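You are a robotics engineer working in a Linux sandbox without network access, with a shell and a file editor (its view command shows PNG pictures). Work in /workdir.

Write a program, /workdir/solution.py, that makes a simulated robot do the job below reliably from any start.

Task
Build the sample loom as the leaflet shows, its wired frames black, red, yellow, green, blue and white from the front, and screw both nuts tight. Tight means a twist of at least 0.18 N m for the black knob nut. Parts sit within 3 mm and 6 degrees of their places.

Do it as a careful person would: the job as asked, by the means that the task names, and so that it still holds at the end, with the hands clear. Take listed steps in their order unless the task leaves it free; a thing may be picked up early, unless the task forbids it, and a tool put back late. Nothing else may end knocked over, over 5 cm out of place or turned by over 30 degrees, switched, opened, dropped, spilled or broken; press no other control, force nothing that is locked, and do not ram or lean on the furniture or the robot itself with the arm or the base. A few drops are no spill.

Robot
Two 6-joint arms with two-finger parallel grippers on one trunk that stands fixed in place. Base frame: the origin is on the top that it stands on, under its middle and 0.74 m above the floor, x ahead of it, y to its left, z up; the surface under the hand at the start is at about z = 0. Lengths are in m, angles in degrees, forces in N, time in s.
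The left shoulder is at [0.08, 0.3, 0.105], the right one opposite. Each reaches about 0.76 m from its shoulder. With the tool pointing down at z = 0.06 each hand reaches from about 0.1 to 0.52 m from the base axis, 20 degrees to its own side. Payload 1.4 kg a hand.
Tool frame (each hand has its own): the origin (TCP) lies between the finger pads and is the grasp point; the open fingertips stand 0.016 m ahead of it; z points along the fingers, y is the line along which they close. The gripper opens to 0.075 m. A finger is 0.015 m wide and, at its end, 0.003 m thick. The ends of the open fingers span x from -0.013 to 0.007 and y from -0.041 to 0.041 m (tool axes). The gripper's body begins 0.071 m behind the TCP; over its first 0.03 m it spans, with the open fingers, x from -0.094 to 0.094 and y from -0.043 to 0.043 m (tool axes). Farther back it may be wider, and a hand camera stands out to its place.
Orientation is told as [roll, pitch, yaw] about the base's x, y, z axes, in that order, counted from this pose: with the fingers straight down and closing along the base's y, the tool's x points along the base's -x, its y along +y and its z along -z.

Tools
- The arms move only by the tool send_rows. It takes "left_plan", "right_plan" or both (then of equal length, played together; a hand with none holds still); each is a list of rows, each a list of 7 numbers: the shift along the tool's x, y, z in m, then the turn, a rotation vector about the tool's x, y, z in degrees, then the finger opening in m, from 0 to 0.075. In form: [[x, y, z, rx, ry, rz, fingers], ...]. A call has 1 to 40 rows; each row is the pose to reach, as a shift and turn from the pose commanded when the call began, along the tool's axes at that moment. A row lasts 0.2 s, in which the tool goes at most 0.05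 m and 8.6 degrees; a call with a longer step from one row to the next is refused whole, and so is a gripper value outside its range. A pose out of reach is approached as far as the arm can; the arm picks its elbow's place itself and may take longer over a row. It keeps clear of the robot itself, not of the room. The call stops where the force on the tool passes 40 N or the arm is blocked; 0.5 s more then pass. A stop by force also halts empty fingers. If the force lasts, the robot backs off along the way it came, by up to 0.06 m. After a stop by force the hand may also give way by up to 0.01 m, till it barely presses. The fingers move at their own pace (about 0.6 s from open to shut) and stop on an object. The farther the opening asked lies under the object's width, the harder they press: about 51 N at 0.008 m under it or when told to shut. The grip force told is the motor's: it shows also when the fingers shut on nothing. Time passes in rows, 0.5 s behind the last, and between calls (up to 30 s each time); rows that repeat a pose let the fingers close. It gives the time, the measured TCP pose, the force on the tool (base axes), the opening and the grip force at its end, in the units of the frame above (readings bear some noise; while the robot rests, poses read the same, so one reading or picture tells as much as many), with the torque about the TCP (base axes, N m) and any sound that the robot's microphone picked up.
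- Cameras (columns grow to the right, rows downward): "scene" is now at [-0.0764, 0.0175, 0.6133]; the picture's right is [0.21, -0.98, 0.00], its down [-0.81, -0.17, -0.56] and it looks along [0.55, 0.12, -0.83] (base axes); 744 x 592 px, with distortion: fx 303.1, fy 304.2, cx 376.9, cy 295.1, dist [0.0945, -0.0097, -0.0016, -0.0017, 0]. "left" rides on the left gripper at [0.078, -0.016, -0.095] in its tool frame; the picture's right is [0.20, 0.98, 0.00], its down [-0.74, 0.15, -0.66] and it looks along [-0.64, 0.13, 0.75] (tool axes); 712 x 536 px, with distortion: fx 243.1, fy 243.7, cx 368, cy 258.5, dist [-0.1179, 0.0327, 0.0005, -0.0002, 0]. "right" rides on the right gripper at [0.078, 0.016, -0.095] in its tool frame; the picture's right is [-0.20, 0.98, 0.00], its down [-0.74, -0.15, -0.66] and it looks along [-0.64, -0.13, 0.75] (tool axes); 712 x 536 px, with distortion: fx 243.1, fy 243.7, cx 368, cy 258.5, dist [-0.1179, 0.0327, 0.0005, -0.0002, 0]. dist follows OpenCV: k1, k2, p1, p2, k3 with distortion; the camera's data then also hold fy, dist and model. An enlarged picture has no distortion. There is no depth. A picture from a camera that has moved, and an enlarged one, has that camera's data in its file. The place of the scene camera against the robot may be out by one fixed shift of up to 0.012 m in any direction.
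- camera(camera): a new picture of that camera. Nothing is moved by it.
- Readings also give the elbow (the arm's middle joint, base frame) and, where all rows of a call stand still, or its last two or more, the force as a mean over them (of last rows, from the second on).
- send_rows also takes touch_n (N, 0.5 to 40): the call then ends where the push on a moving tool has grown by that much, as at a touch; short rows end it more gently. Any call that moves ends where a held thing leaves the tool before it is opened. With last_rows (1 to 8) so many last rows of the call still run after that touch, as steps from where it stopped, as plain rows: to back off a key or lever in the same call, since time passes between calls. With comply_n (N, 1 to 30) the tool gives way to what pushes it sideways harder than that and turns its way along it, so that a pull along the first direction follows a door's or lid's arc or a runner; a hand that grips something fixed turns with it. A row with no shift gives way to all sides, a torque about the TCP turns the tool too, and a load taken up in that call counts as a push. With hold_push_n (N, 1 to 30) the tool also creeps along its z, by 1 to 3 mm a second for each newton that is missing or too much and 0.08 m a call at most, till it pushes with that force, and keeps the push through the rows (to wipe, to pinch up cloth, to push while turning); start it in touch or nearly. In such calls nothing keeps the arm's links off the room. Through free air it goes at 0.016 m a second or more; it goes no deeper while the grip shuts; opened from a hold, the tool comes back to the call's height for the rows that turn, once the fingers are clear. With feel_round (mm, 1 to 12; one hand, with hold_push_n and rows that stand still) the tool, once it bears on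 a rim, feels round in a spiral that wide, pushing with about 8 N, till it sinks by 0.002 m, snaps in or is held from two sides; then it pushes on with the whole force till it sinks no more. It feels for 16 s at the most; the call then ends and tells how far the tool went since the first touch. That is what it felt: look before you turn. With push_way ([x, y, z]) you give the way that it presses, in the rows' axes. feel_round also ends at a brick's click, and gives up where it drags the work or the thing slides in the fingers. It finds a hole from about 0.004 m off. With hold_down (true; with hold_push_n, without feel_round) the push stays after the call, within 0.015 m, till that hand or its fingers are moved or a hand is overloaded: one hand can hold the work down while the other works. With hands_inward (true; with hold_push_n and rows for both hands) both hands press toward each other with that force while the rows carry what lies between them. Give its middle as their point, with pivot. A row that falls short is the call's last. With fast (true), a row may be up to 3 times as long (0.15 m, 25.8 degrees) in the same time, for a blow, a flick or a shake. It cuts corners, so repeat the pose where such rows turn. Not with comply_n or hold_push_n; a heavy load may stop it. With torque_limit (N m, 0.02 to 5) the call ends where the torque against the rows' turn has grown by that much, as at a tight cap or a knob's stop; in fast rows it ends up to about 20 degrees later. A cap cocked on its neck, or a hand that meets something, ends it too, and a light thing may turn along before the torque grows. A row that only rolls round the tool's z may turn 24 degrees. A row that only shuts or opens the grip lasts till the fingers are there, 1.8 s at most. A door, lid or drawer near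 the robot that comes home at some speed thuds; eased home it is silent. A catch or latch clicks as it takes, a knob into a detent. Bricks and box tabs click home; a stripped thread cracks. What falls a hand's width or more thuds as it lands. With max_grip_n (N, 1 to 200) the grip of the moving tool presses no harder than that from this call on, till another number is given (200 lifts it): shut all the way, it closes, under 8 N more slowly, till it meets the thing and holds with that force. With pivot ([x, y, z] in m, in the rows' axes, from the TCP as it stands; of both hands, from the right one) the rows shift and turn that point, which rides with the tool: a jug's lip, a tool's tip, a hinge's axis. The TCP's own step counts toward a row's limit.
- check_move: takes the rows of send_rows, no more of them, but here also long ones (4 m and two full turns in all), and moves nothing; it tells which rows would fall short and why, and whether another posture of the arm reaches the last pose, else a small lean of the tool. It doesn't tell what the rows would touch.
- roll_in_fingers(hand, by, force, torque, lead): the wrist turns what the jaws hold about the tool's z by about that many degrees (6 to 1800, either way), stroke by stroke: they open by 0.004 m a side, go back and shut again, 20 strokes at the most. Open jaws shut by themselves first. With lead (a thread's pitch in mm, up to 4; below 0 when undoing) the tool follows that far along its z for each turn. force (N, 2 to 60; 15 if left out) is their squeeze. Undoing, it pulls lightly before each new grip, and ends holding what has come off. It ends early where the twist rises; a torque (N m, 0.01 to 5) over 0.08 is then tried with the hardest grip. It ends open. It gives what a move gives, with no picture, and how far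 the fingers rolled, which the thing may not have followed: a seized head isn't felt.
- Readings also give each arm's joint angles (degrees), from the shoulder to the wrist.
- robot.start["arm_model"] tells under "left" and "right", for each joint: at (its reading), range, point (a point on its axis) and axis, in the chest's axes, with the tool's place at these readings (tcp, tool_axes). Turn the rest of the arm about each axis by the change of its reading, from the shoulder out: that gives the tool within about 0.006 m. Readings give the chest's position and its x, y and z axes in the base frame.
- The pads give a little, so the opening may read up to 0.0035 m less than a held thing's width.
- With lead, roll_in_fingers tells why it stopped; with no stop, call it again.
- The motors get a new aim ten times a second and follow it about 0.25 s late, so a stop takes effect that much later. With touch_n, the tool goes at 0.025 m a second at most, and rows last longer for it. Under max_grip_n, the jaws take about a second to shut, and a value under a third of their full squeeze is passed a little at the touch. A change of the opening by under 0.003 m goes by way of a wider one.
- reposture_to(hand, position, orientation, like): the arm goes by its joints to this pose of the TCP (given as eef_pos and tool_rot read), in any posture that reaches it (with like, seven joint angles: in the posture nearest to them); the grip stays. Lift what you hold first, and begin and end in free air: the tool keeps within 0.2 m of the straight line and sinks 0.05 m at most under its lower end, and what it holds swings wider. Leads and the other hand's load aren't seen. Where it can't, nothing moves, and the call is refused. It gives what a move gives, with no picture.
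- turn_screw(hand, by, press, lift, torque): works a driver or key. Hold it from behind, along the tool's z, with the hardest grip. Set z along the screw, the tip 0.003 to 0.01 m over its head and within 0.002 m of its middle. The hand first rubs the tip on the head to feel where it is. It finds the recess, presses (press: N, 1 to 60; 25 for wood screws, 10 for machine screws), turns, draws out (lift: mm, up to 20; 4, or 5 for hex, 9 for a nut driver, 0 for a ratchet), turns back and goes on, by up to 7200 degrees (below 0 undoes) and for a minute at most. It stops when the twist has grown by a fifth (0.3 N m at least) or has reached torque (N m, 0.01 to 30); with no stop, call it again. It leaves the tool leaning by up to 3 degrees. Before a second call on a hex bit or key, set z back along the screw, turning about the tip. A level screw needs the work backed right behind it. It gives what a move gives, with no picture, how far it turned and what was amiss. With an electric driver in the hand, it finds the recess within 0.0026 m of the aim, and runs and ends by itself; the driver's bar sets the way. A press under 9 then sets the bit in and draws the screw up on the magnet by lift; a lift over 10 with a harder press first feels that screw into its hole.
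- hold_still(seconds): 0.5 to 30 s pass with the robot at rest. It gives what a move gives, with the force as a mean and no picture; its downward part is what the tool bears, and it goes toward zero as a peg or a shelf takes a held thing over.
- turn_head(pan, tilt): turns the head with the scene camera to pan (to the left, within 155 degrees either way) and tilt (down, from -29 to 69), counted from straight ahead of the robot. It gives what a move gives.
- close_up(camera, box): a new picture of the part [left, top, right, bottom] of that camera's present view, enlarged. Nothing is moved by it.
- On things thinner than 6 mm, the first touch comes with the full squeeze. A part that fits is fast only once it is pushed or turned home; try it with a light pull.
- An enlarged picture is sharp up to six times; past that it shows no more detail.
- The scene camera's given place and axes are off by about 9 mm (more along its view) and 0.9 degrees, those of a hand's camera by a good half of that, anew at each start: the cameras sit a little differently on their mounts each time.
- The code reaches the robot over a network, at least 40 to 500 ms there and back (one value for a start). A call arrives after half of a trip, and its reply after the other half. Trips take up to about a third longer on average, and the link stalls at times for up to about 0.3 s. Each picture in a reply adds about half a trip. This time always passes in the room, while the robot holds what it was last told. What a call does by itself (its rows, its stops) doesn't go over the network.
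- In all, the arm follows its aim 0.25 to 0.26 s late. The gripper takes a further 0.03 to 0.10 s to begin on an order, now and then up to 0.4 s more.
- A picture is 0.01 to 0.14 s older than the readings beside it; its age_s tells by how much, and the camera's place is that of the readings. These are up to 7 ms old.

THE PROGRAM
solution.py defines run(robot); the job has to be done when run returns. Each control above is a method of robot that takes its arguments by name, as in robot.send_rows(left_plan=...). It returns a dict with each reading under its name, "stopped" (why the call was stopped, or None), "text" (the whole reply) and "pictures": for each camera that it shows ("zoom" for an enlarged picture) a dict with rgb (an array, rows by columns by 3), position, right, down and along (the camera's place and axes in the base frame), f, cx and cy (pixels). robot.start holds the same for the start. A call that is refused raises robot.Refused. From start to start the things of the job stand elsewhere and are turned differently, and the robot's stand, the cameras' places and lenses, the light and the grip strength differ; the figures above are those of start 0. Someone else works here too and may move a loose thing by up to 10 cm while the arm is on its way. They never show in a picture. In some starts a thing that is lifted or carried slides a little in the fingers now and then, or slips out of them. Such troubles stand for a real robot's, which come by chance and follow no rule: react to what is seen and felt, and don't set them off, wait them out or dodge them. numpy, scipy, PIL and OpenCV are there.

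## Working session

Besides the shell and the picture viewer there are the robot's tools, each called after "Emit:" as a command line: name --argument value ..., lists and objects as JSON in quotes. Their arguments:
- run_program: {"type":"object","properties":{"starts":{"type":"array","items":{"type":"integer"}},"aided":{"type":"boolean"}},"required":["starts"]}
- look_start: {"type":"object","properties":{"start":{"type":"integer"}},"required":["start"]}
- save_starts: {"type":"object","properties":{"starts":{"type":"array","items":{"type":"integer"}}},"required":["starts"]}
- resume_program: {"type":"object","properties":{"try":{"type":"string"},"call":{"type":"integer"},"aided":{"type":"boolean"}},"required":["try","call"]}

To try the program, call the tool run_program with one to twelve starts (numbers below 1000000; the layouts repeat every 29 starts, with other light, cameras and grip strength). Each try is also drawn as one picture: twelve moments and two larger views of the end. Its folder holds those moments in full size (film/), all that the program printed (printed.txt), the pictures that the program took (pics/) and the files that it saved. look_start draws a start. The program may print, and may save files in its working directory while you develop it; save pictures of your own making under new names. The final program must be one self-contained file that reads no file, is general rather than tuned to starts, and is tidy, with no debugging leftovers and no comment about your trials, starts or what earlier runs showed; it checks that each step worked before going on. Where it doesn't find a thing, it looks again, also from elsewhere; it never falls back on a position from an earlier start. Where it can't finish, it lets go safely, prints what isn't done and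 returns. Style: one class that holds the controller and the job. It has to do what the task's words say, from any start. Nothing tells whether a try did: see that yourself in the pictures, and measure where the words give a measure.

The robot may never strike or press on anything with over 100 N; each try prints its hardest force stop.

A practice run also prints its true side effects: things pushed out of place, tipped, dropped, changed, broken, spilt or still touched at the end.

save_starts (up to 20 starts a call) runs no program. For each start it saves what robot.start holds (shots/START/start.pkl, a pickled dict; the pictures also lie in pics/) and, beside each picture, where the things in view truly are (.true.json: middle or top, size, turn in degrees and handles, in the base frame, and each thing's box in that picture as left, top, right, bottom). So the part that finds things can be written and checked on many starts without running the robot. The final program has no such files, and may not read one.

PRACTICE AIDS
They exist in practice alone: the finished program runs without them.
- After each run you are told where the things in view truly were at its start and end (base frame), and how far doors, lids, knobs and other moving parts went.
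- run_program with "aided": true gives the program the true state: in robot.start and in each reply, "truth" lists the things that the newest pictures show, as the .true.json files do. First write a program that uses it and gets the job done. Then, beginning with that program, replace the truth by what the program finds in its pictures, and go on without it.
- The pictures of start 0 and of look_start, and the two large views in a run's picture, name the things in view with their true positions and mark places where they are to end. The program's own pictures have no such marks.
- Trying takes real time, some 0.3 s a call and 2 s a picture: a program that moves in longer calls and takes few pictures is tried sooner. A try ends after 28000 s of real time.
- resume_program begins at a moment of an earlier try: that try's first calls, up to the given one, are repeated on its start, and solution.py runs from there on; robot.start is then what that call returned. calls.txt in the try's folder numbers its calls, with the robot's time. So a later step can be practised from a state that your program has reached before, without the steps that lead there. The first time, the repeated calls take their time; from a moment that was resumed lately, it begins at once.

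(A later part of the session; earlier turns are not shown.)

```bash
cd /workdir && cat src/j_job.py
```

```text
    # ------------------------------------------------------------ taking and giving

    def lose(self, part):
        if among(part, self.things):
            part.T, part.parent, part.seat = place_of(part), None, None
            self.things = [body for body in self.things if body is not part]
            self.lost.append(part)

    def pick(self, job):
        arm, part, focus = job.arm, job.part, inverse(job.grip)
        self.take_up(arm)
        tool = place_of(part) @ job.grip
        rise = height_to_clear(tool, part.shape, place_of(part))
        arm.opening = self.widest(job, withdrawn(np.array([tool] * 2), [0, 0.012]), 0.024)
        self.travel(arm, self.postures(arm, withdrawn(tool, rise)))
        self.loosen(part, spread([1.5, 1.5, 0.2], [0.2, 0.2, 1.5]))
        if not self.inspect(arm, part, 0.36, spread([8, 8, 4], [3, 3, 6])):
            self.lose(part)
            raise Setback('it is not where it was')
        self.job = job
        self.settle(arm, withdrawn(place_of(part) @ job.grip, rise) @ focus, focus, sizes(2, 1.5))
        self.glide(arm, [withdrawn(place_of(part) @ job.grip, 0.003)], 8)
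        if not self.inspect(arm, part, 0.33, spread([5, 5, 2], [2, 2, 4])):
            self.lose(part)
            raise Setback('it is not between the fingers')
        self.settle(arm, place_of(part), focus, sizes(1, 0.8))
        slip = gap(pose(), inverse(arm.tool.T) @ place_of(part) @ job.grip) * SLIDES
        self.set_fingers(arm, 0, max_grip_n=200)
        arm.least = max(0.002, job.width - 0.005)
        if not arm.least < arm.width < job.width + 0.003:
            part.missed.append(place_of(part)[:3, 3])
            self.lose(part)
            raise Setback('the fingers did not close on it')
        self.put(part, arm.tool.T @ nudge(slip) @ focus, spread([1.5, 0.3, 1.5], [0.5, 2, 0.5]), arm.tool)
        arm.load, part.lever, part.seat, part.missed = part, adjoint(job.grip), None, []
        self.glide(arm, [raised(arm.tool.T, 0.03)], 6)
        self.check_load(job)

    def check_load(self, job):
        """Finds how the part sits in the hand now."""
        self.expect_slip(job, 0.6)
        self.inspect(job.arm, job.part, 0.35, WIDE_SLIP)

    def release(self, job, parent):
        arm, part = job.arm, job.part
        self.set_fingers(arm, self.widest(job, withdrawn(np.array([arm.tool.T] * 2), [0, 0.012]), 0.016))
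        self.put(part, place_of(part), spread(1.5, 1.2), parent)
        arm.load = None

    def withdraw(self, job):
        """Takes the open hand up and away from a part."""
        self.job = None
        rise = height_to_clear(job.arm.tool.T, job.part.shape, place_of(job.part)) - 0.008
        self.glide(job.arm, [withdrawn(job.arm.tool.T, rise)], 6, False)

    def free_spots(self, part, near):
        """Poses in which a part would stand on the table clear of everything else, the nearest to a place first."""
        steps = np.arange(-0.18, 0.19, 0.03)
        places = near[:2] + np.array(sorted(itertools.product(steps, steps), key=np.linalg.norm))
        places = places[(np.abs(places - [0.33, 0.15]) < [0.18, 0.52]).all(1)]
        spots = pose(np.c_[places, np.full(len(places), part.shape.rest)][:, None], rot('z', np.arange(0, 360, 20))).reshape(-1, 4, 4)
        others = [(body.shape, place_of(body)) for body in self.things if body is not part]
        return spots[clearance(spots, part.shape.balls[::5], others, False) > 0.022]

    def set_down(self, job):
        """Stands the held part on a free spot of the table."""
        arm, part = job.arm, job.part
        tools = self.free_spots(part, job.origin[:3, 3]) @ inverse(part.T)
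        costs = self.posture_costs(arm, [tools, raised(tools, 0.03)], job.width + 0.012, self.obstacles(arm))
        costs += 8 * np.linalg.norm(tools[:, :2, 3] - job.origin[:2, 3], axis=1)
        if np.isinf(costs.min(initial=np.inf)):
            raise Setback('no free spot to set it down')
        tool = tools[costs.argmin()]
        self.travel(arm, self.postures(arm, raised(tool, 0.03)))
        self.glide(arm, [raised(tool, 0.008), raised(tool, -0.003)], 3, False)
        self.release(job, None)
        self.withdraw(job)

    # ------------------------------------------------------------ fitting

    def seat_of(self, job):
        """Where the part belongs; what lies across the side frames goes by where these really stand."""
        if job.part.name in ('side', 'rail', 'nut'):
            return self.base.T @ job.seat
        x, _, z = job.seat[:3, 3]
        right, left = sorted((carry(side.T, np.array([(x, 0, z - 0.016)]))[0] for side in self.marks[1:3]), key=lambda p: p[1])
        middle = np.r_[(left + right)[:2] / 2, z]
        return self.base.T @ pose(middle, rot('z', np.arctan2(right[0] - left[0], left[1] - right[1]) / DEG))

    def error(self, job, station):
        """The step from where the held part is to a station."""
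        return gap(place_of(job.part) @ job.turn, self.seat_of(job) @ station)

    def end_errors(self, job):
        """How far each of the part's two ends is from where it belongs."""
        ends = np.outer(BOTH, {'side': (0.11, 0, 0), 'nut': (0, 0.01, 0)}.get(job.part.name, (0, 0.071, 0)))
        return carry(inverse(self.seat_of(job)) @ place_of(job.part) @ job.turn, ends) - ends

    def shortfall(self, job):
        return self.end_errors(job)[:, 2].max()

    def tool_at(self, job, station):
        return self.seat_of(job) @ station @ inverse(job.part.T @ job.turn)

    def far_end(self, job, axis):
        """The end of the part, along an axis of the base, that the hand's camera looks toward."""
        return 1 if place_of(job.arm.camera)[:3, 2] @ self.base.T[:3, axis] > 0 else -1

    def line_up(self, job, station, tolerance, focus=pose()):
        """Looks and corrects until the held part is at a station, judged at a point of the part."""
        for _ in range(4):
            if not self.watch(job):
                raise Setback('the part does not show against the loom')
            before, goal = job.arm.read, self.seat_of(job) @ station @ focus
            if (np.abs(gap(place_of(job.part) @ job.turn @ focus, goal)) > tolerance).any():
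                self.settle(job.arm, goal, job.part.T @ job.turn @ focus, 0.85 * tolerance)
            if joint_distance(job.arm.read, before) < 0.003:
                return

    def slide(self, job, stations, pace=2.0):
        """Leads the held part through stations where it may touch the loom."""
        self.glide(job.arm, [self.tool_at(job, station) for station in stations], pace, False)

    def descend(self, job, stations):
        """Goes down through stations in short moves; a part that is held up is rubbed about under a light push."""
        for station in stations:
            self.slide(job, [station], 4)
            if self.error(job, station)[2] < -HELD_UP:
                level = raised(station, -self.error(job, station)[2] - 0.005)
                self.slide(job, [level @ offset(x, y, yaw=yaw) for x, y, yaw in RUB] + [station])
            if self.error(job, station)[2] < -HELD_UP:
                break
        self.measure(job)

    def measure(self, job):
        self.expect_shifts(job)
        self.watch(job)

    def expect_slip(self, job, slip):
        """A held part can slide and turn between the pads; every other way they bring it back to the middle."""
        kept = 0.6 + 0.4 * SLIDES
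        job.part.T = nudge(gap(pose(), job.part.T @ job.grip) * kept) @ inverse(job.grip)
        self.fade(job.part, kept, spread([slip, 0.25, slip], [0.4, 1.6 * slip, 0.4]))

    def expect_shifts(self, job):
        """Touching may have shifted the base, the side frames in their grooves and the part in the fingers."""
        self.loosen(self.base, spread([1, 1, 0], [0, 0, 0.3]))
        self.loosen(job.arm.tool, spread(0.5, 0.1))
        self.expect_slip(job, 0.8)
        for side in self.marks[1:3]:
            self.put(side, self.base.T @ side.seat, SIDE_PLAY, self.base)

    def stations(self, name, seat):
        """The poses, told from its seat, that a part's way has to allow for."""
        if name == 'side':
            lean = 7 * np.sign(seat[1, 3])
            return [offset(z=32, roll=lean), offset(z=15, roll=lean), offset()]
        if name == 'nut':
            return [offset(z=28, yaw=STROKE / 2), offset(z=12, yaw=STROKE / 2), offset(z=6), offset(yaw=-STROKE / 2)]
        return [offset(z=ENTRY[name] + 15), offset(z=ENTRY[name] / 2), offset()]

    def lower_side(self, job):
        """One corner goes into the groove first and is slid against its walls; the rest follows it down."""
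        out, end = np.sign(job.seat[1, 3]), self.far_end(job, 0)
        corner = offset(x=124 * end, y=-6 * out)

        def station(back, aside, z, roll, pitch):
            return corner @ offset(-back * end, aside * out, z, roll * out, pitch * end) @ inverse(corner)

        self.line_up(job, station(5, 3, 14, 7, 4), sizes([1.5, 1, 1.5], [1.2, 0.8, 0.4]))
        self.slide(job, [station(5, 3, 6.5, 7, 4), station(5, -3.5, 6, 7, 4), station(5, -1.5, -1, 3, 4),
                         station(-2.5, -0.5, -1, 2, 4)])
        self.measure(job)
        self.slide(job, [station(-1.5, 0, -1, 1, 2), station(-0.5, 0, -2, 0, 0)], 3)
        self.measure(job)
        if self.shortfall(job) > SEATED:
            self.slide(job, [offset(x * end, y, -2, yaw=yaw) for x, y, yaw in RUB] + [offset(z=-2)])
            self.measure(job)

    def lower_beam(self, job):
        self.line_up(job, offset(z=ENTRY[job.part.name] + 3), sizes([0.7, 1, 1.5], [1, 6, 0.4]))
        self.descend(job, [offset(z=z) for z in (37, 27, 18, 10, -1.5)])

    def lower_across(self, job):
        """One end goes into its notch first and is moved up to its side frame, which leaves room for the other.

        The outermost frames have a tall tooth on one side only, and are led down along it.
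        """
        entry, end = ENTRY[job.part.name], self.far_end(job, 1)
        inward = -np.sign(job.seat[0, 3]) * (job.part.name in ('black', 'white'))
        self.line_up(job, offset(y=-4 * end, z=entry + 10, roll=-4 * end), sizes([0.7, 1.2, 1.5], [0.8, 1.2, 0.4]))
        self.slide(job, [offset(y=y * end, z=entry - 0.5, roll=-4 * end) for y in (-4, 2.5)])
        inside = offset(0.5 * inward, 0.7 * end, entry - 12)
        self.descend(job, [inside])
        if self.shortfall(job) > inside[2, 3] + 0.006:
            raise Setback('it did not enter the notches')
        self.descend(job, [offset(2 * inward * (z > 40), z=z, pitch=-inward * (z > 40))
                           for z in (57, 45, 30, 14, -1.5) if z < entry - 18])

    def lower_rail(self, job):
        """One hole goes over its stud first; the other follows as the rail is brought level."""
        end = self.far_end(job, 1)
        hole = offset(y=STUD * end)

        def station(z, roll):
            return hole @ offset(z=z, roll=-roll * end) @ inverse(hole)

        self.line_up(job, station(26.5, 2.5), sizes([0.45, 0.45, 1], [0.6, 1.5, 0.25]), hole)
        self.slide(job, [station(18.5, 2.5)])
        self.measure(job)
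        if (inverse(self.seat_of(job)) @ place_of(job.part) @ job.turn @ hole)[2, 3] > 0.0225:
            raise Setback('the first hole missed its stud')
        self.line_up(job, station(18, 2.5), sizes([0.45, 1.5, 1.2], [0.8, 1.5, 0.4]), inverse(hole))
        self.descend(job, [station(15, 0.3), station(7, 0), offset(z=-1.5)])

    def lower_nut(self, job):
        """The nut is set on the stud and turned under a light push, which lets it find the thread."""
        self.line_up(job, offset(z=16, yaw=STROKE / 2), sizes([0.5, 0.5, 1], [1, 1, 5]))
        self.slide(job, [offset(z=z, yaw=STROKE / 2) for z in (11, 6)])
        self.slide(job, [offset(z=5.5, yaw=yaw) for yaw in np.linspace(STROKE / 2, -STROKE / 2, 11)], 9)
        self.measure(job)

    def confirm(self, job):
        """Looks at a part that was let go, and takes it as fitted if it lies in its seat."""
        part = job.part
        self.loosen(self.base, spread([1, 1, 0], [0, 0, 0.3]))
        for again in (False, True):
            if again:
                self.park(job.arm)
                self.put(part, self.seat_of(job) @ inverse(job.turn), spread(2, 2), self.base)
            seen = self.look_at(job.arm, part, spread(5, 4))[1]
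            if seen and (np.abs(self.end_errors(job)) < [0.003, 0.004, SEATED]).all():
                part.seated = True
                self.put(part, self.seat_of(job), SIDE_PLAY, self.base)
                self.marks += [part] * (part.name in ('side', 'rail'))
                return
        raise Setback('it does not lie in its seat')

    # ------------------------------------------------------------ screwing

    def tool_round(self, job, yaw, push=0.0):
        """The tool's pose at a nut that is on its stud."""
        return pose(place_of(job.part)[:3, 3], self.base.T[:3, :3]) @ offset(z=-push, yaw=yaw) @ job.hold

    def turn_to(self, job, start, end, push=0.0, free=False):
        yaws = np.linspace(start, end, int(abs(end - start) / 7.4) + 2)[1:]
        self.glide(job.arm, [self.tool_round(job, yaw, push) for yaw in yaws], 22, free)

    def twist(self, job):
        """The torque with which the nut holds against the hand, as the motors feel it."""
        hand = job.arm.hand
        lever = job.arm.tool.T[:3, 3] - place_of(job.part)[:3, 3]
        return (self.reply[hand + '_ft_torque'] + np.cross(lever, self.reply[hand + '_wrist_force']))[2]

    def nut_height(self, job):
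        return job.part.T[2, 3] - job.seat[2, 3]

    def reach_nut(self, job):
        """Brings the open fingers round a nut that is on its stud already."""
        self.take_up(job.arm)
        job.arm.opening = job.width + 0.02
        self.travel(job.arm, self.postures(job.arm, withdrawn(self.tool_round(job, -STROKE / 2), 0.035)))
        if not self.look_at_nut(job):
            self.lose(job.part)
            raise Setback('it is not on its stud')
        self.job = job
        self.glide(job.arm, [self.tool_round(job, -STROKE / 2)])

    def look_at_nut(self, job):
        self.loosen(self.base, spread([0.5, 0.5, 0], [0, 0, 0.3]))
        return self.look_at(job.arm, job.part, spread([0, 0, 3], 0))[1]

    def tighten(self, job):
        """Turns the nut in small steps with the full grip. Returns the yaw reached and whether it is tight."""
        self.set_fingers(job.arm, 0, max_grip_n=200)
        yaw, firm = STROKE / 2, 0
        while firm < 2 and yaw > 0:
            self.turn_to(job, yaw, yaw - 2.5, 1.5)
            yaw -= 2.5
            twist = self.twist(job)
            firm += twist > TIGHT
            if twist < TIGHT / 2 and yaw <= STROKE / 2 - 5 and not firm:
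                break
        return yaw, firm >= 2

    def screw_down(self, job):
        """Runs the nut down in strokes, with a grip so light that it slips when the nut meets the rail."""
        arm, nut, heights = job.arm, job.part, []
        self.put(nut, self.base.T @ raised(job.seat, self.nut_height(job)), spread([0.15, 0.15, 1], 0.3), self.base)
        for stroke in range(60):
            self.turn_to(job, -STROKE / 2, STROKE / 2, free=True)
            if stroke % 2 == 0:
                if not self.look_at_nut(job):
                    raise Setback('it does not show between the fingers')
                heights.append(self.nut_height(job))
            yaw, tight = self.tighten(job) if self.nut_height(job) < 0.0018 else (STROKE / 2, False)
            if not tight:
                self.set_fingers(arm, 0, max_grip_n=LIGHT_GRIP)
                self.turn_to(job, yaw, -STROKE / 2, 3 if self.nut_height(job) > 0.0075 else 0.5)
            self.set_fingers(arm, job.width + 0.014, max_grip_n=200)
            if tight:
                nut.seated = True
                return self.withdraw(job)
            if len(heights) > 4 and heights[-5] - heights[-1] < 0.0008:
                break
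            nut.T = raised(nut.T, -min(PITCH * STROKE / 360, max(0, self.nut_height(job))))
            self.loosen(nut, spread([0, 0, 0.3], 0))
        raise Setback('the nut does not run down')

    # ------------------------------------------------------------ the job

    def choose(self, name, seat):
        """Plans the next move of a part of that name; one that lies at this seat already goes before the others."""
        if name == 'warp' and self.lost:
            self.search(self.overview())
        self.hunt((name,))
        parts = [part for part in self.things if part.name == name and not part.seated]
        there = [part for part in parts if np.linalg.norm((self.base.T @ seat - place_of(part))[:3, 3]) < 0.03]
        jobs = [self.plan(part, place_of(part), self.base.T @ seat, self.stations(name, seat)) for part in there or parts]
        if not any(jobs):
            raise Setback('no grip reaches both the part and its place')
        job = min(filter(None, jobs), key=lambda job: job.cost)
        job.seat = seat
        return job

    def fit_part(self, name, seat):
        self.hunt(('base',))
        job = self.job or self.choose(name, seat)
        if name == 'nut' and np.array_equal(job.part.seat, seat):
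            self.reach_nut(job)
            return self.screw_down(job)
        if job.arm.load is None:
            self.pick(job)
        job.tries += 1
        self.travel(job.arm, self.postures(job.arm, self.tool_at(job, self.stations(name, seat)[0])))
        self.check_load(job)
        self.expect_shifts(job)
        {'side': self.lower_side, 'warp': self.lower_beam, 'cloth': self.lower_beam, 'rail': self.lower_rail,
         'nut': self.lower_nut}.get(name, self.lower_across)(job)
        if self.shortfall(job) > (0.0105 if name == 'nut' else SEATED):
            raise Setback('it does not go down')
        self.release(job, self.base)
        job.part.seat = seat
        if name == 'nut':
            return self.screw_down(job)
        self.withdraw(job)
        self.confirm(job)

    def recover(self):
        """After a setback, takes an empty hand away from what it was at, or a held part up out of the loom."""
        job = self.job
        if job is None:
            return
        arm = job.arm
        if arm.load is not None and arm.width < arm.least:
            arm.load = None
            self.lose(job.part)
        if arm.load is None:
            self.set_fingers(arm, max(arm.opening, job.width + 0.012), max_grip_n=200)
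            return self.withdraw(job)
        error = self.seat_of(job) @ self.stations(job.part.name, job.seat)[0] - place_of(job.part)
        if np.linalg.norm(error[:2, 3]) < 0.03 and error[2, 3] > 0.002:
            self.glide(arm, [raised(arm.tool.T, error[2, 3])], 5, False)
        if job.tries >= TRIES_PER_GRIP:
            arm.shunned.append(arm.joints)
            job.tries = 0
            self.set_down(job)

    def insist(self, what, action, *arguments):
        """Tries a step again after each setback."""
        for _ in range(ATTEMPTS):
            try:
                self.recover()
                return action(*arguments)
            except Setback as trouble:
                print(f'{what}: {trouble}')
        raise Setback(what)

    def leave(self):
        """Lets go of what is still held and takes both hands clear."""
        if self.job is not None:
            self.set_down(self.job)
        for arm in self.arms:
            self.park(arm)

    def build(self):
        left = list(STEPS)
        try:
            self.insist('lifting the hands', self.first_move)
            self.insist('finding the kit', self.survey)
            while left:
                self.insist(left[0][0], self.fit_part, *left[0])
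                left.pop(0)
        except Setback:
            print('Not done: ' + ', '.join(name for name, _ in left))
        try:
            self.insist('taking the hands clear', self.leave)
        except Setback:
            print('Not done: taking the hands clear')


def run(robot):
    LoomBuilder(robot).build()
```

```bash
cd /workdir && cat src/a_geometry.py src/b_solids.py src/c_kit.py
```

```text
"""Builds the sample loom with two soft arms, by looking at every step.

The parts are known as solids. Their edges are fitted to the cameras' pictures, which tells where
they are and where each hand truly is; the hands then close the gap that is seen.
Lengths are in metres and angles in degrees, but the drawings of the parts are in millimetres.
"""
import itertools
from types import SimpleNamespace

import cv2
import numpy as np
from scipy.optimize import linear_sum_assignment
from scipy.spatial import cKDTree
from scipy.spatial.transform import Rotation

MM = 0.001
DEG = np.pi / 180


# ---------------------------------------------------------------- poses

def rot(axis, angle):
    """Rotation about 'x', 'y' or 'z'; angle may be an array."""
    angle = np.asarray(angle, float) * DEG
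    k = 'xyz'.index(axis)
    i, j = (k + 1) % 3, (k + 2) % 3
    R = np.zeros(angle.shape + (3, 3))
    R[..., k, k] = 1
    R[..., i, i] = R[..., j, j] = np.cos(angle)
    R[..., j, i] = np.sin(angle)
    R[..., i, j] = -np.sin(angle)
    return R


def pose(place=(0, 0, 0), R=np.eye(3)):
    place, R = np.asarray(place, float), np.asarray(R, float)
    T = np.zeros(np.broadcast_shapes(place.shape[:-1], R.shape[:-2]) + (4, 4))
    T[..., :3, :3], T[..., :3, 3], T[..., 3, 3] = R, place, 1
    return T


def inverse(T):
    R = np.swapaxes(T[..., :3, :3], -1, -2)
    return pose(-(R @ T[..., :3, 3:])[..., 0], R)


def carry(T, points):
    """Points of a body in the frame that the body's pose T is told in."""
    return points @ np.swapaxes(T[..., :3, :3], -1, -2) + T[..., None, :3, 3]


def nudge(step):
    """The pose for a shift and a rotation vector (radians)."""
    step = np.asarray(step, float)
    return pose(step[..., :3], Rotation.from_rotvec(step[..., 3:]).as_matrix())


def gap(A, B):
    """The shift and rotation vector (radians), in A's axes, that lead from A to B."""
    D = inverse(A) @ B
    return np.concatenate([D[..., :3, 3], Rotation.from_matrix(D[..., :3, :3]).as_rotvec()], -1)


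def adjoint(T):
    """Turns a small shift and turn, told in the axes of a frame at T, into the axes that T is told in."""
    R = T[:3, :3]
    return np.block([[R, np.cross(T[:3, 3], R.T).T], [np.zeros((3, 3)), R]])


def between(A, B, shares):
    return A @ nudge(np.outer(shares, gap(A, B)))


def raised(T, height):
    return pose((0, 0, height)) @ T


def heading(T):
    return np.arctan2(T[1, 0], T[0, 0]) / DEG


def unit(v):
    return v / np.maximum(np.linalg.norm(v, axis=-1, keepdims=True), 1e-12)


def facing(place, target):
    """A pose at a place whose z axis points at the target."""
    z = unit(target - place)
    x = unit(np.cross([0.01, 0.02, 1], z))
    return pose(place, np.stack([x, np.cross(z, x), z], -1))


def sizes(shift, turn):
    """Six figures for a pose, from millimetres and degrees given for each axis or for all three."""
    return np.r_[np.ones(3) * shift * MM, np.ones(3) * turn * DEG]


def spread(shift, turn):
    return np.diag(sizes(shift, turn) ** 2)


def offset(x=0.0, y=0.0, z=0.0, roll=0.0, pitch=0.0, yaw=0.0):
    """A pose from millimetres and degrees."""
    return pose(np.array([x, y, z]) * MM, rot('z', yaw) @ rot('y', pitch) @ rot('x', roll))


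# ---------------------------------------------------------------- the arm

SIDE = {'left': 1, 'right': -1}
DOWN = np.diag([-1.0, 1.0, -1.0])
FOOT = {hand: np.array([0.06, 0.3 * side, 0]) for hand, side in SIDE.items()}
SHOULDER = np.array([0.02, 0, 0.105])
UPPER_ARM = np.array([0, 0, 0.264])
FOREARM = np.array([0.245, 0, 0.06])
WRIST = np.array([0, 0, -0.074])
TOOL = np.array([0.044, 0, 0.1663])
OPEN = 0.075
FOREARM_BALLS = np.array([(0, 0, z, 0.045) for z in (0, 0.06, 0.12, 0.18, 0.25)])
HAND_MIDDLE = np.array([[-0.035, 0, -0.1]])
BEND = np.arctan2(FOREARM[2], FOREARM[0]) / DEG
JOINT_LOW = np.array([-148, -88, BEND + 12, -88, -88, -118])
JOINT_HIGH = np.array([148, 118, 175, 88, 88, 118])
JOINT_PLAY = np.array([0.25, 0.29, 0.46, 0.5, 0.38, 0.35])
PLAY_PER_LOAD = np.array([0, 0.57, 0, 0, 0, 0])
STOP_SCATTER = np.array([0.06, 0.12, 0.12, 0.1, 0.08, 0.08])


def read_pose(reply, hand):
    turn = Rotation.from_euler('xyz', reply[hand + '_tool_rot'], degrees=True)
    return pose(reply[hand + '_eef_pos'], turn.as_matrix() @ DOWN)


def tool_pose(place, yaw=0.0, tilt=0.0):
    """The tool over a place; a positive tilt swings the fingers away from the hand's camera."""
    return pose(place, rot('z', yaw) @ rot('y', -np.asarray(tilt, float)) @ DOWN)


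def arm_chain(hand, q):
    """Points on the six joint axes, those axes and the tool's pose at the joint angles q."""
    q = np.moveaxis(np.asarray(q, float), -1, 0)
    swing = rot('z', q[0])
    upper = swing @ rot('y', q[1])
    fore = swing @ rot('y', q[1] + q[2] - 90)
    wrist = swing @ rot('y', q[1] + q[2] + q[3] - 180)
    hand_axes = wrist @ rot('x', q[4])
    R = hand_axes @ rot('z', q[5]) @ DOWN
    shoulder = FOOT[hand] + swing @ SHOULDER
    elbow = shoulder + upper @ UPPER_ARM
    knuckle = elbow + fore @ FOREARM
    centre = knuckle + wrist @ WRIST
    points = np.stack([FOOT[hand] + 0 * centre, shoulder, elbow, knuckle, centre, centre], -2)
    axes = np.stack([swing[..., 2], *[swing[..., 1]] * 3, wrist[..., 0], hand_axes[..., 2]], -2)
    return points, axes, pose(centre + R @ TOOL, R)


def forward(hand, q):
    return arm_chain(hand, q)[2]


def jacobian(hand, q):
    """The tool's shift and turn, in its own axes, for each radian of each joint."""
    points, axes, T = arm_chain(hand, q)
    return np.hstack([np.cross(axes, T[:3, 3] - points) @ T[:3, :3], axes @ T[:3, :3]]).T


def joint_angles(hand, T):
    """Joint angles, elbow up, for tool poses; the arm is stretched toward those out of reach."""
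    centre = T[..., :3, 3] - T[..., :3, :3] @ TOOL - FOOT[hand]
    swing = np.arctan2(centre[..., 1], centre[..., 0]) / DEG
    R = rot('z', -swing) @ T[..., :3, :3] @ DOWN
    pitch = np.arctan2(R[..., 0, 2], R[..., 2, 2])
    lean = -np.arcsin(np.clip(R[..., 1, 2], -1, 1))
    roll = np.arctan2(R[..., 1, 0], R[..., 1, 1])
    out = np.hypot(centre[..., 0], centre[..., 1]) - WRIST[2] * np.sin(pitch) - SHOULDER[0]
    up = centre[..., 2] - WRIST[2] * np.cos(pitch) - SHOULDER[2]
    a, b = np.linalg.norm(UPPER_ARM), np.linalg.norm(FOREARM)
    elbow = np.arccos(np.clip((out ** 2 + up ** 2 - a * a - b * b) / (2 * a * b), -1, 1))
    q2 = (np.arctan2(out, up) - np.arctan2(b * np.sin(elbow), a + b * np.cos(elbow))) / DEG
    q3 = elbow / DEG + BEND
    return np.stack([swing, q2, q3, pitch / DEG + 180 - q2 - q3, lean / DEG, roll / DEG], -1)


def weight_on_joints(hand, q):
    """About how hard the arm's own weight twists each joint, in kilogram metres."""
    points, axes, T = arm_chain(hand, q)
    masses = [(3, 1.0, points[..., 2, :]), (4, 0.9, points[..., 3, :]), (6, 1.0, carry(T, HAND_MIDDLE)[..., 0, :])]
    return sum(mass * (np.arange(6) < joints) * np.cross(place[..., None, :] - points, axes)[..., 2]
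               for joints, mass, place in masses)


def upper_arm_gap(hand, q, balls):
    """How far balls (centre, radius) that ride on the tool stay from the same arm's upper arm, in each posture."""
    points, _, tools = arm_chain(hand, q)
    places, way = carry(tools, balls[:, :3]) - points[:, 1:2], unit(points[:, 2:3] - points[:, 1:2])
    along = np.clip((places * way).sum(-1, keepdims=True), 0, UPPER_ARM[2])
    return (np.linalg.norm(places - along * way, axis=-1) - balls[:, 3]).min(-1) - 0.042


def leeway(q):
    """Degrees left to the nearest end of a joint's range; below zero the pose is out of reach."""
    return np.minimum(q - JOINT_LOW, JOINT_HIGH - q).min(-1)


# ---------------------------------------------------------------- solids

COLOURS = {
    'table': (140, 100, 55), 'cherry': (145, 90, 48), 'pine': (235, 178, 98), 'steel': (200, 175, 135),
    'post': (160, 118, 78), 'label': (200, 70, 52), 'hole': (45, 33, 22), 'knob': (68, 60, 47),
    'finger': (85, 74, 58), 'purple': (140, 100, 105), 'white': (235, 205, 158), 'blue': (72, 88, 115),
    'green': (82, 120, 60), 'yellow': (250, 180, 42), 'red': (178, 62, 48), 'black': (68, 60, 47),
    'paper': (255, 240, 200), 'any': (141, 101, 56)}
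MATERIALS = list(COLOURS)
CONVEX, CONCAVE, ROUND = range(3)


def prism(outline, axis, low, high, material, bevel=0.0, radius=0.0):
    """A convex outline drawn out along an axis; with a radius it stands for a cylinder."""
    k = 'xyz'.index(axis)
    ends = [np.insert(np.asarray(outline, float), k, end, axis=1) * MM for end in (low, high)]
    return loft(*ends, material, bevel, radius)


def loft(first, second, material, bevel=0.0, radius=0.0):
    """The convex solid between two outlines: its planes, and its edges with the faces they join."""
    middle = (first.mean(0) + second.mean(0)) / 2
    ahead = np.roll(first, -1, 0)
    normals = [np.cross(ahead - first, second - first)]
    normals += [np.cross(end[1] - end[0], end[2] - end[0])[None] for end in (first, second)]
    anchors = np.vstack([first, first[:1], second[:1]])
    normals = unit(np.vstack(normals))
    normals *= np.sign(((anchors - middle) * normals).sum(1))[:, None]
    edges = []
    for i in range(len(first)):
        edges.append((first[i - 1], first[i], normals[:-2][i - 1], normals[-2], bevel * MM, CONVEX))
        edges.append((second[i - 1], second[i], normals[:-2][i - 1], normals[-1], bevel * MM, CONVEX))
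        if not radius:
            edges.append((first[i], second[i], normals[:-2][i - 1], normals[i], bevel * MM, CONVEX))
    if radius:
        a, b = first.mean(0), second.mean(0)
        edges += [(*ends, normals[0], normals[0], radius * MM, ROUND) for ends in ((a, b), (b, a))]
    return SimpleNamespace(normals=normals, offsets=(normals * anchors).sum(1), edges=edges,
                           corners=np.vstack([first, second]), material=MATERIALS.index(material))


def box(x, y, z, material, bevel=0.0):
    """Each extent is a pair of ends, or one number for a half width about zero."""
    x, y, z = [(-e, e) if np.isscalar(e) else e for e in (x, y, z)]
    return prism([(x[0], y[0]), (x[1], y[0]), (x[1], y[1]), (x[0], y[1])], 'z', *z, material, bevel)


def polygon(centre, radius, sides):
    turn = (np.arange(sides) + 0.5) * 2 * np.pi / sides
    return np.add(centre, np.c_[np.cos(turn), np.sin(turn)] * radius / np.cos(np.pi / sides))


def cylinder(centre, radius, axis, low, high, material, bevel=0.0, sides=16):
    return prism(polygon(centre, radius, sides), axis, low, high, material, bevel, radius)


def depth_outside(shape, points):
    """How far points lie outside a shape, or a little less; below zero they are inside."""
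    beyond = points.astype('f4') @ shape.normals.T - shape.offsets
    return np.maximum.reduceat(beyond, shape.starts, axis=-1).min(-1)


def make_shape(solids, spacing=2.0):
    """Joins solids into one shape, with sample points along the edges that remain on its outside."""
    counts = [len(s.offsets) for s in solids]
    corners = np.vstack([s.corners for s in solids])
    shape = SimpleNamespace(
        normals=np.vstack([s.normals for s in solids]).astype('f4'),
        offsets=np.concatenate([s.offsets for s in solids]).astype('f4'),
        starts=np.cumsum([0] + counts[:-1]), owner=np.repeat(np.arange(len(solids)), counts),
        materials=np.array([s.material for s in solids]), corners=corners,
        low=corners.min(0), high=corners.max(0))
    a, b, n1, n2, radius, kind = map(np.array, zip(*[e for s in solids for e in s.edges]))
    length = np.linalg.norm(b - a, axis=1)
    number = np.maximum(1, np.round(length / (spacing * MM))).astype(int)
    edge = np.repeat(np.arange(len(a)), number)
    share = np.concatenate([(np.arange(n) + 0.5) / n for n in number])
    points = a[edge] + (b - a)[edge] * share[:, None]
    n1, n2, radius, kind = n1[edge], n2[edge], radius[edge], kind[edge]
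    skew = (n1 * n2).sum(1, keepdims=True)
    off1, off2 = unit(n1 - skew * n2), unit(n2 - skew * n1)
    covered1, covered2, buried = [depth_outside(shape, points + 0.04 * MM * way) < 0
                                  for way in (n1 - off2, n2 - off1, unit(n1 + n2))]
    concave = (covered1 != covered2) & buried
    keep = (kind == ROUND) | concave | ~(covered1 | covered2 | buried)
    concave &= kind != ROUND
    n1, n2 = [np.where((concave & covered)[:, None], -n, n) for covered, n in ((covered1, n1), (covered2, n2))]
    radius, kind = np.where(concave, 0, radius), np.where(concave, CONCAVE, kind)
    inset = np.where(kind == CONVEX, radius, 0)[:, None] * (n1 + n2) / np.maximum(1 + skew, 0.2)
    shape.edges = SimpleNamespace(
        points=(points - inset)[keep], along=unit(b - a)[edge][keep], n1=n1[keep], n2=n2[keep],
        radius=radius[keep], kind=kind[keep], number=edge[keep], share=share[keep],
        length=(length / number)[edge][keep], slack=(np.where(kind == ROUND, 0.04, 0.6) * radius + 0.15 * MM)[keep])
    return shape


def cast(origin, rays, bodies):
    """Where rays first meet the bodies (shape, pose) or the table: distance, material, normal, body."""
    distance = np.where(rays[:, 2] < 0, -origin[2] / np.minimum(rays[:, 2], -1e-6), 9.0)
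    material, met = np.zeros(len(rays), int), np.full(len(rays), -1)
    normal = np.tile([0.0, 0.0, 1.0], (len(rays), 1))
    for index, (shape, T) in enumerate(bodies):
        start, ways = (origin - T[:3, 3]) @ T[:3, :3], rays @ T[:3, :3] + 1e-12
        slabs = (np.stack([shape.low, shape.high]) - start)[:, None] / ways
        near, far = slabs.min(0).max(1), slabs.max(0).min(1)
        which = np.flatnonzero((near <= far) & (far > 0) & (near < distance))
        if not len(which):
            continue
        slope = ways[which].astype('f4') @ shape.normals.T + np.float32(1e-12)
        reach = (shape.offsets - shape.normals @ start.astype('f4')) / slope
        entries = np.where(slope < 0, reach, -9)
        enter = np.maximum.reduceat(entries, shape.starts, axis=1)
        leave = np.minimum.reduceat(np.where(slope < 0, 9, reach), shape.starts, axis=1)
        enter[(enter > leave) | (enter < 0)] = 99
        solid, first = enter.argmin(1), enter.min(1)
        hit = first < distance[which]
        which, solid = which[hit], solid[hit]
        plane = np.where(shape.owner == solid[:, None], entries[hit], -99).argmax(1)
        distance[which], material[which], met[which] = first[hit], shape.materials[solid], index
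        normal[which] = shape.normals[plane] @ T[:3, :3].T
    return distance, material, normal, met



# ---------------------------------------------------------------- the kit and the hands, in millimetres

FRAMES = ('black', 'red', 'yellow', 'green', 'blue', 'white')
SLOTS = (-42, -24, -8, 8, 24, 42)
RACK_SLOTS = np.arange(6) * 35 - 87.5
STAND_SLOTS = (-26, 26)
GROOVE, STUD = 71, 101
BOTH = (1, -1)


def draw_base():
    solids = [box(137, 115, (0, 16), 'cherry', 2), box((-132.5, -112), 40, (16, 16.1), 'label')]
    for side in BOTH:
        y, post = side * GROOVE, (0, side * STUD)
        solids += [box(124.5, (y + s * 6.5, y + s * 14.3), (16, 26), 'cherry') for s in BOTH]
        solids += [box((s * 124.5, s * 132.7), (y - 14.3, y + 14.3), (16, 26), 'cherry') for s in BOTH]
        solids += [cylinder(post, 8.5, 'z', 16, 131.2, 'post'), cylinder(post, 8.5, 'z', 131.2, 131.3, 'steel'),
                   cylinder(post, 3.8, 'z', 131.3, 155, 'steel', 0.4, 12)]
    return solids


def draw_side():
    def column(a, b, top, chamfer=(0, 0)):
        right = [(b, top - 1.7), (b - 1.7, top)] if chamfer[1] else [(b, top)]
        left = [(a + 1.7, top), (a, top - 1.7)] if chamfer[0] else [(a, top)]
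        return np.array([(a, 0), (b, 0), *right, *left])

    tooth = (1, 1)
    half = [column(4.65, 11.35, 30), column(11.35, 20.65, 115, tooth), column(20.65, 27.35, 30),
            column(27.35, 38.65, 115, tooth), column(38.65, 45.35, 30), column(45.35, 56, 82, tooth),
            column(56, 74.7, 52, (0, 1)), column(74.7, 85.3, 30), column(85.3, 106.7, 64, tooth),
            column(106.7, 115.3, 48), column(115.3, 124, 64, tooth)]
    outlines = [column(-4.65, 4.65, 115, tooth)] + [outline * [s, 1] for outline in half for s in BOTH]
    return [prism(outline, 'y', -6, 6, 'pine', 0.2) for outline in outlines]


def draw_frame(colour):
    solids = [box(3, 54, (0, 10), colour, 0.6), box(3, 54, (52, 62), colour, 0.6), box(3, 11, (62, 82), colour, 0.6)]
    for s in BOTH:
        solids += [box(5, (s * 54, s * 64), (0, 62), colour, 0.8), box(3, (s * 64, s * 81), (0, 62), colour, 0.6)]
    return solids


def draw_beam(material, radius):
    solids = [cylinder((0, 0), radius, 'y', -54, 54, material)]
    for s in BOTH:
        solids += [prism(polygon((0, 0), 16, 8), 'y', s * 54, s * 62.3, 'cherry'),
                   cylinder((0, 0), 4.5, 'y', s * 62.3, s * 82.6, 'steel', sides=12)]
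    return solids


def draw_rack():
    ends = np.c_[np.r_[-103.4, RACK_SLOTS + 3.5], np.r_[RACK_SLOTS - 3.5, 103.4]]
    return [box(103.4, 79, (0, 6), 'cherry', 0.8)] + [
        box(x, (s * 67, s * 79), (6, 26), 'cherry', 0.8) for x in ends for s in BOTH]


def draw_full_rack():
    solids = draw_rack()
    for x in RACK_SLOTS:
        solids += [box((x - 3, x + 3), y, z, 'any', 0.6) for y, z in (
            (54, (6, 16)), (54, (58, 68)), (11, (68, 88)), ((-81, -54), (6, 68)), ((54, 81), (6, 68)))]
    return solids


def draw_stand():
    return [box(89.5, 44, (0, 6), 'cherry', 0.8)] + [
        box((s * 70, s * 89.5), y, (6, 26), 'cherry', 0.8) for y in ((-44, -33), (-19, 19), (33, 44)) for s in BOTH]


def make_kind(solids, hull, rest=0.0):
    """A shape with the boxes that enclose it and the height of its origin when it rests on the table."""
    shape = make_shape(solids)
    ends = np.array([[(-e, e) if np.isscalar(e) else sorted(e) for e in extents] for extents in hull]) * MM
    shape.middles, shape.halves, shape.rest = ends.mean(2), np.diff(ends)[..., 0] / 2, rest * MM
    grids = [np.array(list(itertools.product(*[np.linspace(a, b, int((b - a) / 0.012) + 2) for a, b in extents])))
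             for extents in ends]
    shape.balls = np.pad(np.vstack(grids), ((0, 0), (0, 1)))
    return shape


def make_kit():
    frame_hull = [(3, 81, (0, 62)), (3, 11, (62, 82))] + [(5, (s * 54, s * 64), (0, 62)) for s in BOTH]
    beam_ends = [(17, (s * 54, s * 62.3), 16) for s in BOTH] + [(5, 83, 5)]
    kit = {colour: make_kind(draw_frame(colour), frame_hull) for colour in FRAMES}
    kit['base'] = make_kind(draw_base(), [(137, 115, (0, 16))] + [extents for s in BOTH for extents in (
        (133, (s * 56, s * 86), (16, 26)), (8.5, (s * 92.5, s * 109.5), (16, 131)), (4, (s * 97, s * 105), (131, 155)))])
    kit['side'] = make_kind(draw_side(), [(124, 6, (0, 52)), (56, 6, (52, 82)), (38.7, 6, (82, 115))] + [
        ((s * 85, s * 124), 6, (52, 64)) for s in BOTH], 3)
    kit['bar'] = make_kind([box(8, 64, 8, 'pine', 1.4)] + [box(4, (s * 64, s * 81), 4, 'pine', 0.3) for s in BOTH],
                           [(8, 64, 8), (4, 81, 4)], 8)
    kit['cloth'] = make_kind(draw_beam('cherry', 11.3), [(11, 54, 11)] + beam_ends, 16)
    kit['warp'] = make_kind(draw_beam('purple', 14), [(14, 54, 14)] + beam_ends, 16)
    kit['rail'] = make_kind([box(20, 115, 6, 'cherry')] + [
        cylinder((0, s * STUD), 4.75, 'z', 6, 6.1, 'hole', sides=20) for s in BOTH], [(20, 115, 6)], 6)
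    kit['nut'] = make_kind([cylinder((0, 0), radius, 'z', low, high, material, 0, 32) for radius, low, high, material in (
        (9.2, -8, -3, 'knob'), (14, -3, 7.9, 'knob'), (14.5, -2.5, 7.4, 'knob'), (4.6, 7.9, 8, 'hole'))],
        [(14, 7, 8), (7, 14, 8), (11, 11, 8)], 8)
    kit['rack'] = make_kind(draw_rack(), [(104, 79, (0, 6))] + [(104, (s * 67, s * 79), (6, 26)) for s in BOTH])
    kit['full rack'] = make_kind(draw_full_rack(), [(104, 81, (0, 68))])
    kit['stand'] = make_kind(draw_stand(), [(90, 44, (0, 6))] + [((s * 70, s * 90), 44, (6, 26)) for s in BOTH])
    kit['leaflet'] = make_kind([prism([(0, 3), (1, 3), (149.5, 260), (148.5, 260)], 'y', -210, 210, 'paper')],
                               [((x, 150), 212, (0, (x + 15) * 1.75)) for x in range(0, 150, 15)])
    pole = [np.insert(polygon((x, 0), 22, 8), 2, z, axis=1) * MM for x, z in ((0, 10), (-100, 450))]
    kit['mast'] = make_kind([cylinder((0, 0), 52, 'z', 0, 10, 'finger'), loft(*pole, 'finger')],
                            [(48, 48, (0, 12)), (34, 34, (12, 70)), ((-70, 16), 28, (70, 200)), ((-140, -12), 28, (200, 600))])
    kit['foot'] = make_kind([box(36, 100, (0, 8), 'finger'), cylinder((0, 0), 38, 'z', 8, 140, 'finger')],
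                            [(38, 100, (0, 10)), (48, 48, (10, 160))])
    kit['limb'] = make_kind([cylinder((0, 0), 38, 'z', -30, 215, 'paper', sides=8), box(50, 58, (215, 335), 'finger')],
                            [(42, 42, (-30, 215)), (55, 60, (215, 335))])
    kit['palm'] = make_kind([box((-94, 15), 50, (-101, -66), 'finger'), cylinder((-44, 0), 34, 'z', -260, -101, 'finger')],
                            [((-94, 100), 55, (-260, 16))])
    for hand, side in itertools.product(SIDE, BOTH):
        kit[hand, side] = make_shape(draw_finger(side, side == SIDE[hand]))
    return kit


FINGER_LEVELS = (16, 2.5, -14.4, -46, -59)


def finger_section(z, wide):
    """A finger's far edge, near edge and thickness at a level of the tool's z; one of each pair is the wider."""
    far = np.interp(-z, (-16, -2.5, 100), (-3.9, -16.5, -89.3) if wide else (-3.9, -15.2, -70.5))
    return far, 6.1 + (0.08 if wide else 0.11) * (16 - z), np.interp(-z, (-16, 14.4, 46, 59), (3.4, 6.5, 16.1, 19.8))


def draw_finger(side, wide):
    rings = []
    for z in FINGER_LEVELS:
        far, near, thick = finger_section(z, wide)
        rings.append(np.array([(far, 0, z), (near, 0, z), (near, side * thick, z), (far, side * thick, z)]) * MM)
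    return [loft(a, b, 'finger', 0.3) for a, b in zip(rings, rings[1:])]


def hand_balls(mount, opening):
    """Balls (centre, radius) that fill the fingers, and others that fill the gripper's body and its camera."""
    half, fingers = opening / MM / 2, []
    for z in (14.5, 9, 3, -5, -14, -24, -35, -47, -58):
        far, near, thick = finger_section(z, True)
        for x in np.linspace(far + thick / 4, near - thick / 4, int((near - far) / (thick + 2)) + 2):
            fingers += [(x, s * (half + thick / 2), z, thick / 2) for s in BOTH]
    breadth = max(43, half + 20) - 11
    housing = [(x, y, -78, 12) for x in np.linspace(-83, 2, 7) for y in np.linspace(-breadth, breadth, 6)]
    housing += [(-44, 0, -112, 42), (-44, 0, -145, 38), (-44, 0, -180, 48), (-85, 0, -105, 20)]
    camera = mount[:3, 3] / MM - 12 * mount[:3, 2]
    housing += [(*camera, 20)] + [(*place, 9) for place in np.linspace(camera, (-15, 0, -135), 7)]
    return np.array(fingers) * MM, np.array(housing) * MM


def clearance(tools, balls, obstacles, table=True):
    """The least gap between the balls, carried by each tool pose, and the obstacles (shape, pose)."""
    points, radii = carry(tools, balls[:, :3]).astype('f4'), balls[:, 3].astype('f4')
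    least = (points[..., 2] - radii).min(-1) if table else np.full(len(tools), 1.0, 'f4')
    low, high = points.min(1) - 0.06, points.max(1) + 0.06
    for shape, T in obstacles:
        middles, extents = carry(T, shape.middles), shape.halves @ np.abs(T[:3, :3].T)
        near = ((low[:, None] < middles + extents) & (high[:, None] > middles - extents)).all(-1)
        which = np.flatnonzero(near.any(1))
        if not len(which):
            continue
        local = T[:3, :3].T.astype('f4') @ np.swapaxes(points[which] - T[:3, 3].astype('f4'), 1, 2)
        for middle, half in zip(shape.middles[near.any(0)].astype('f4'), shape.halves[near.any(0)].astype('f4')):
            beyond = np.abs(local - middle[:, None]) - half[:, None]
            distance = np.sqrt((np.maximum(beyond, 0) ** 2).sum(1)) + np.minimum(beyond.max(1), 0)
            least[which] = np.minimum(least[which], (distance - radii).min(1))
    return least
```

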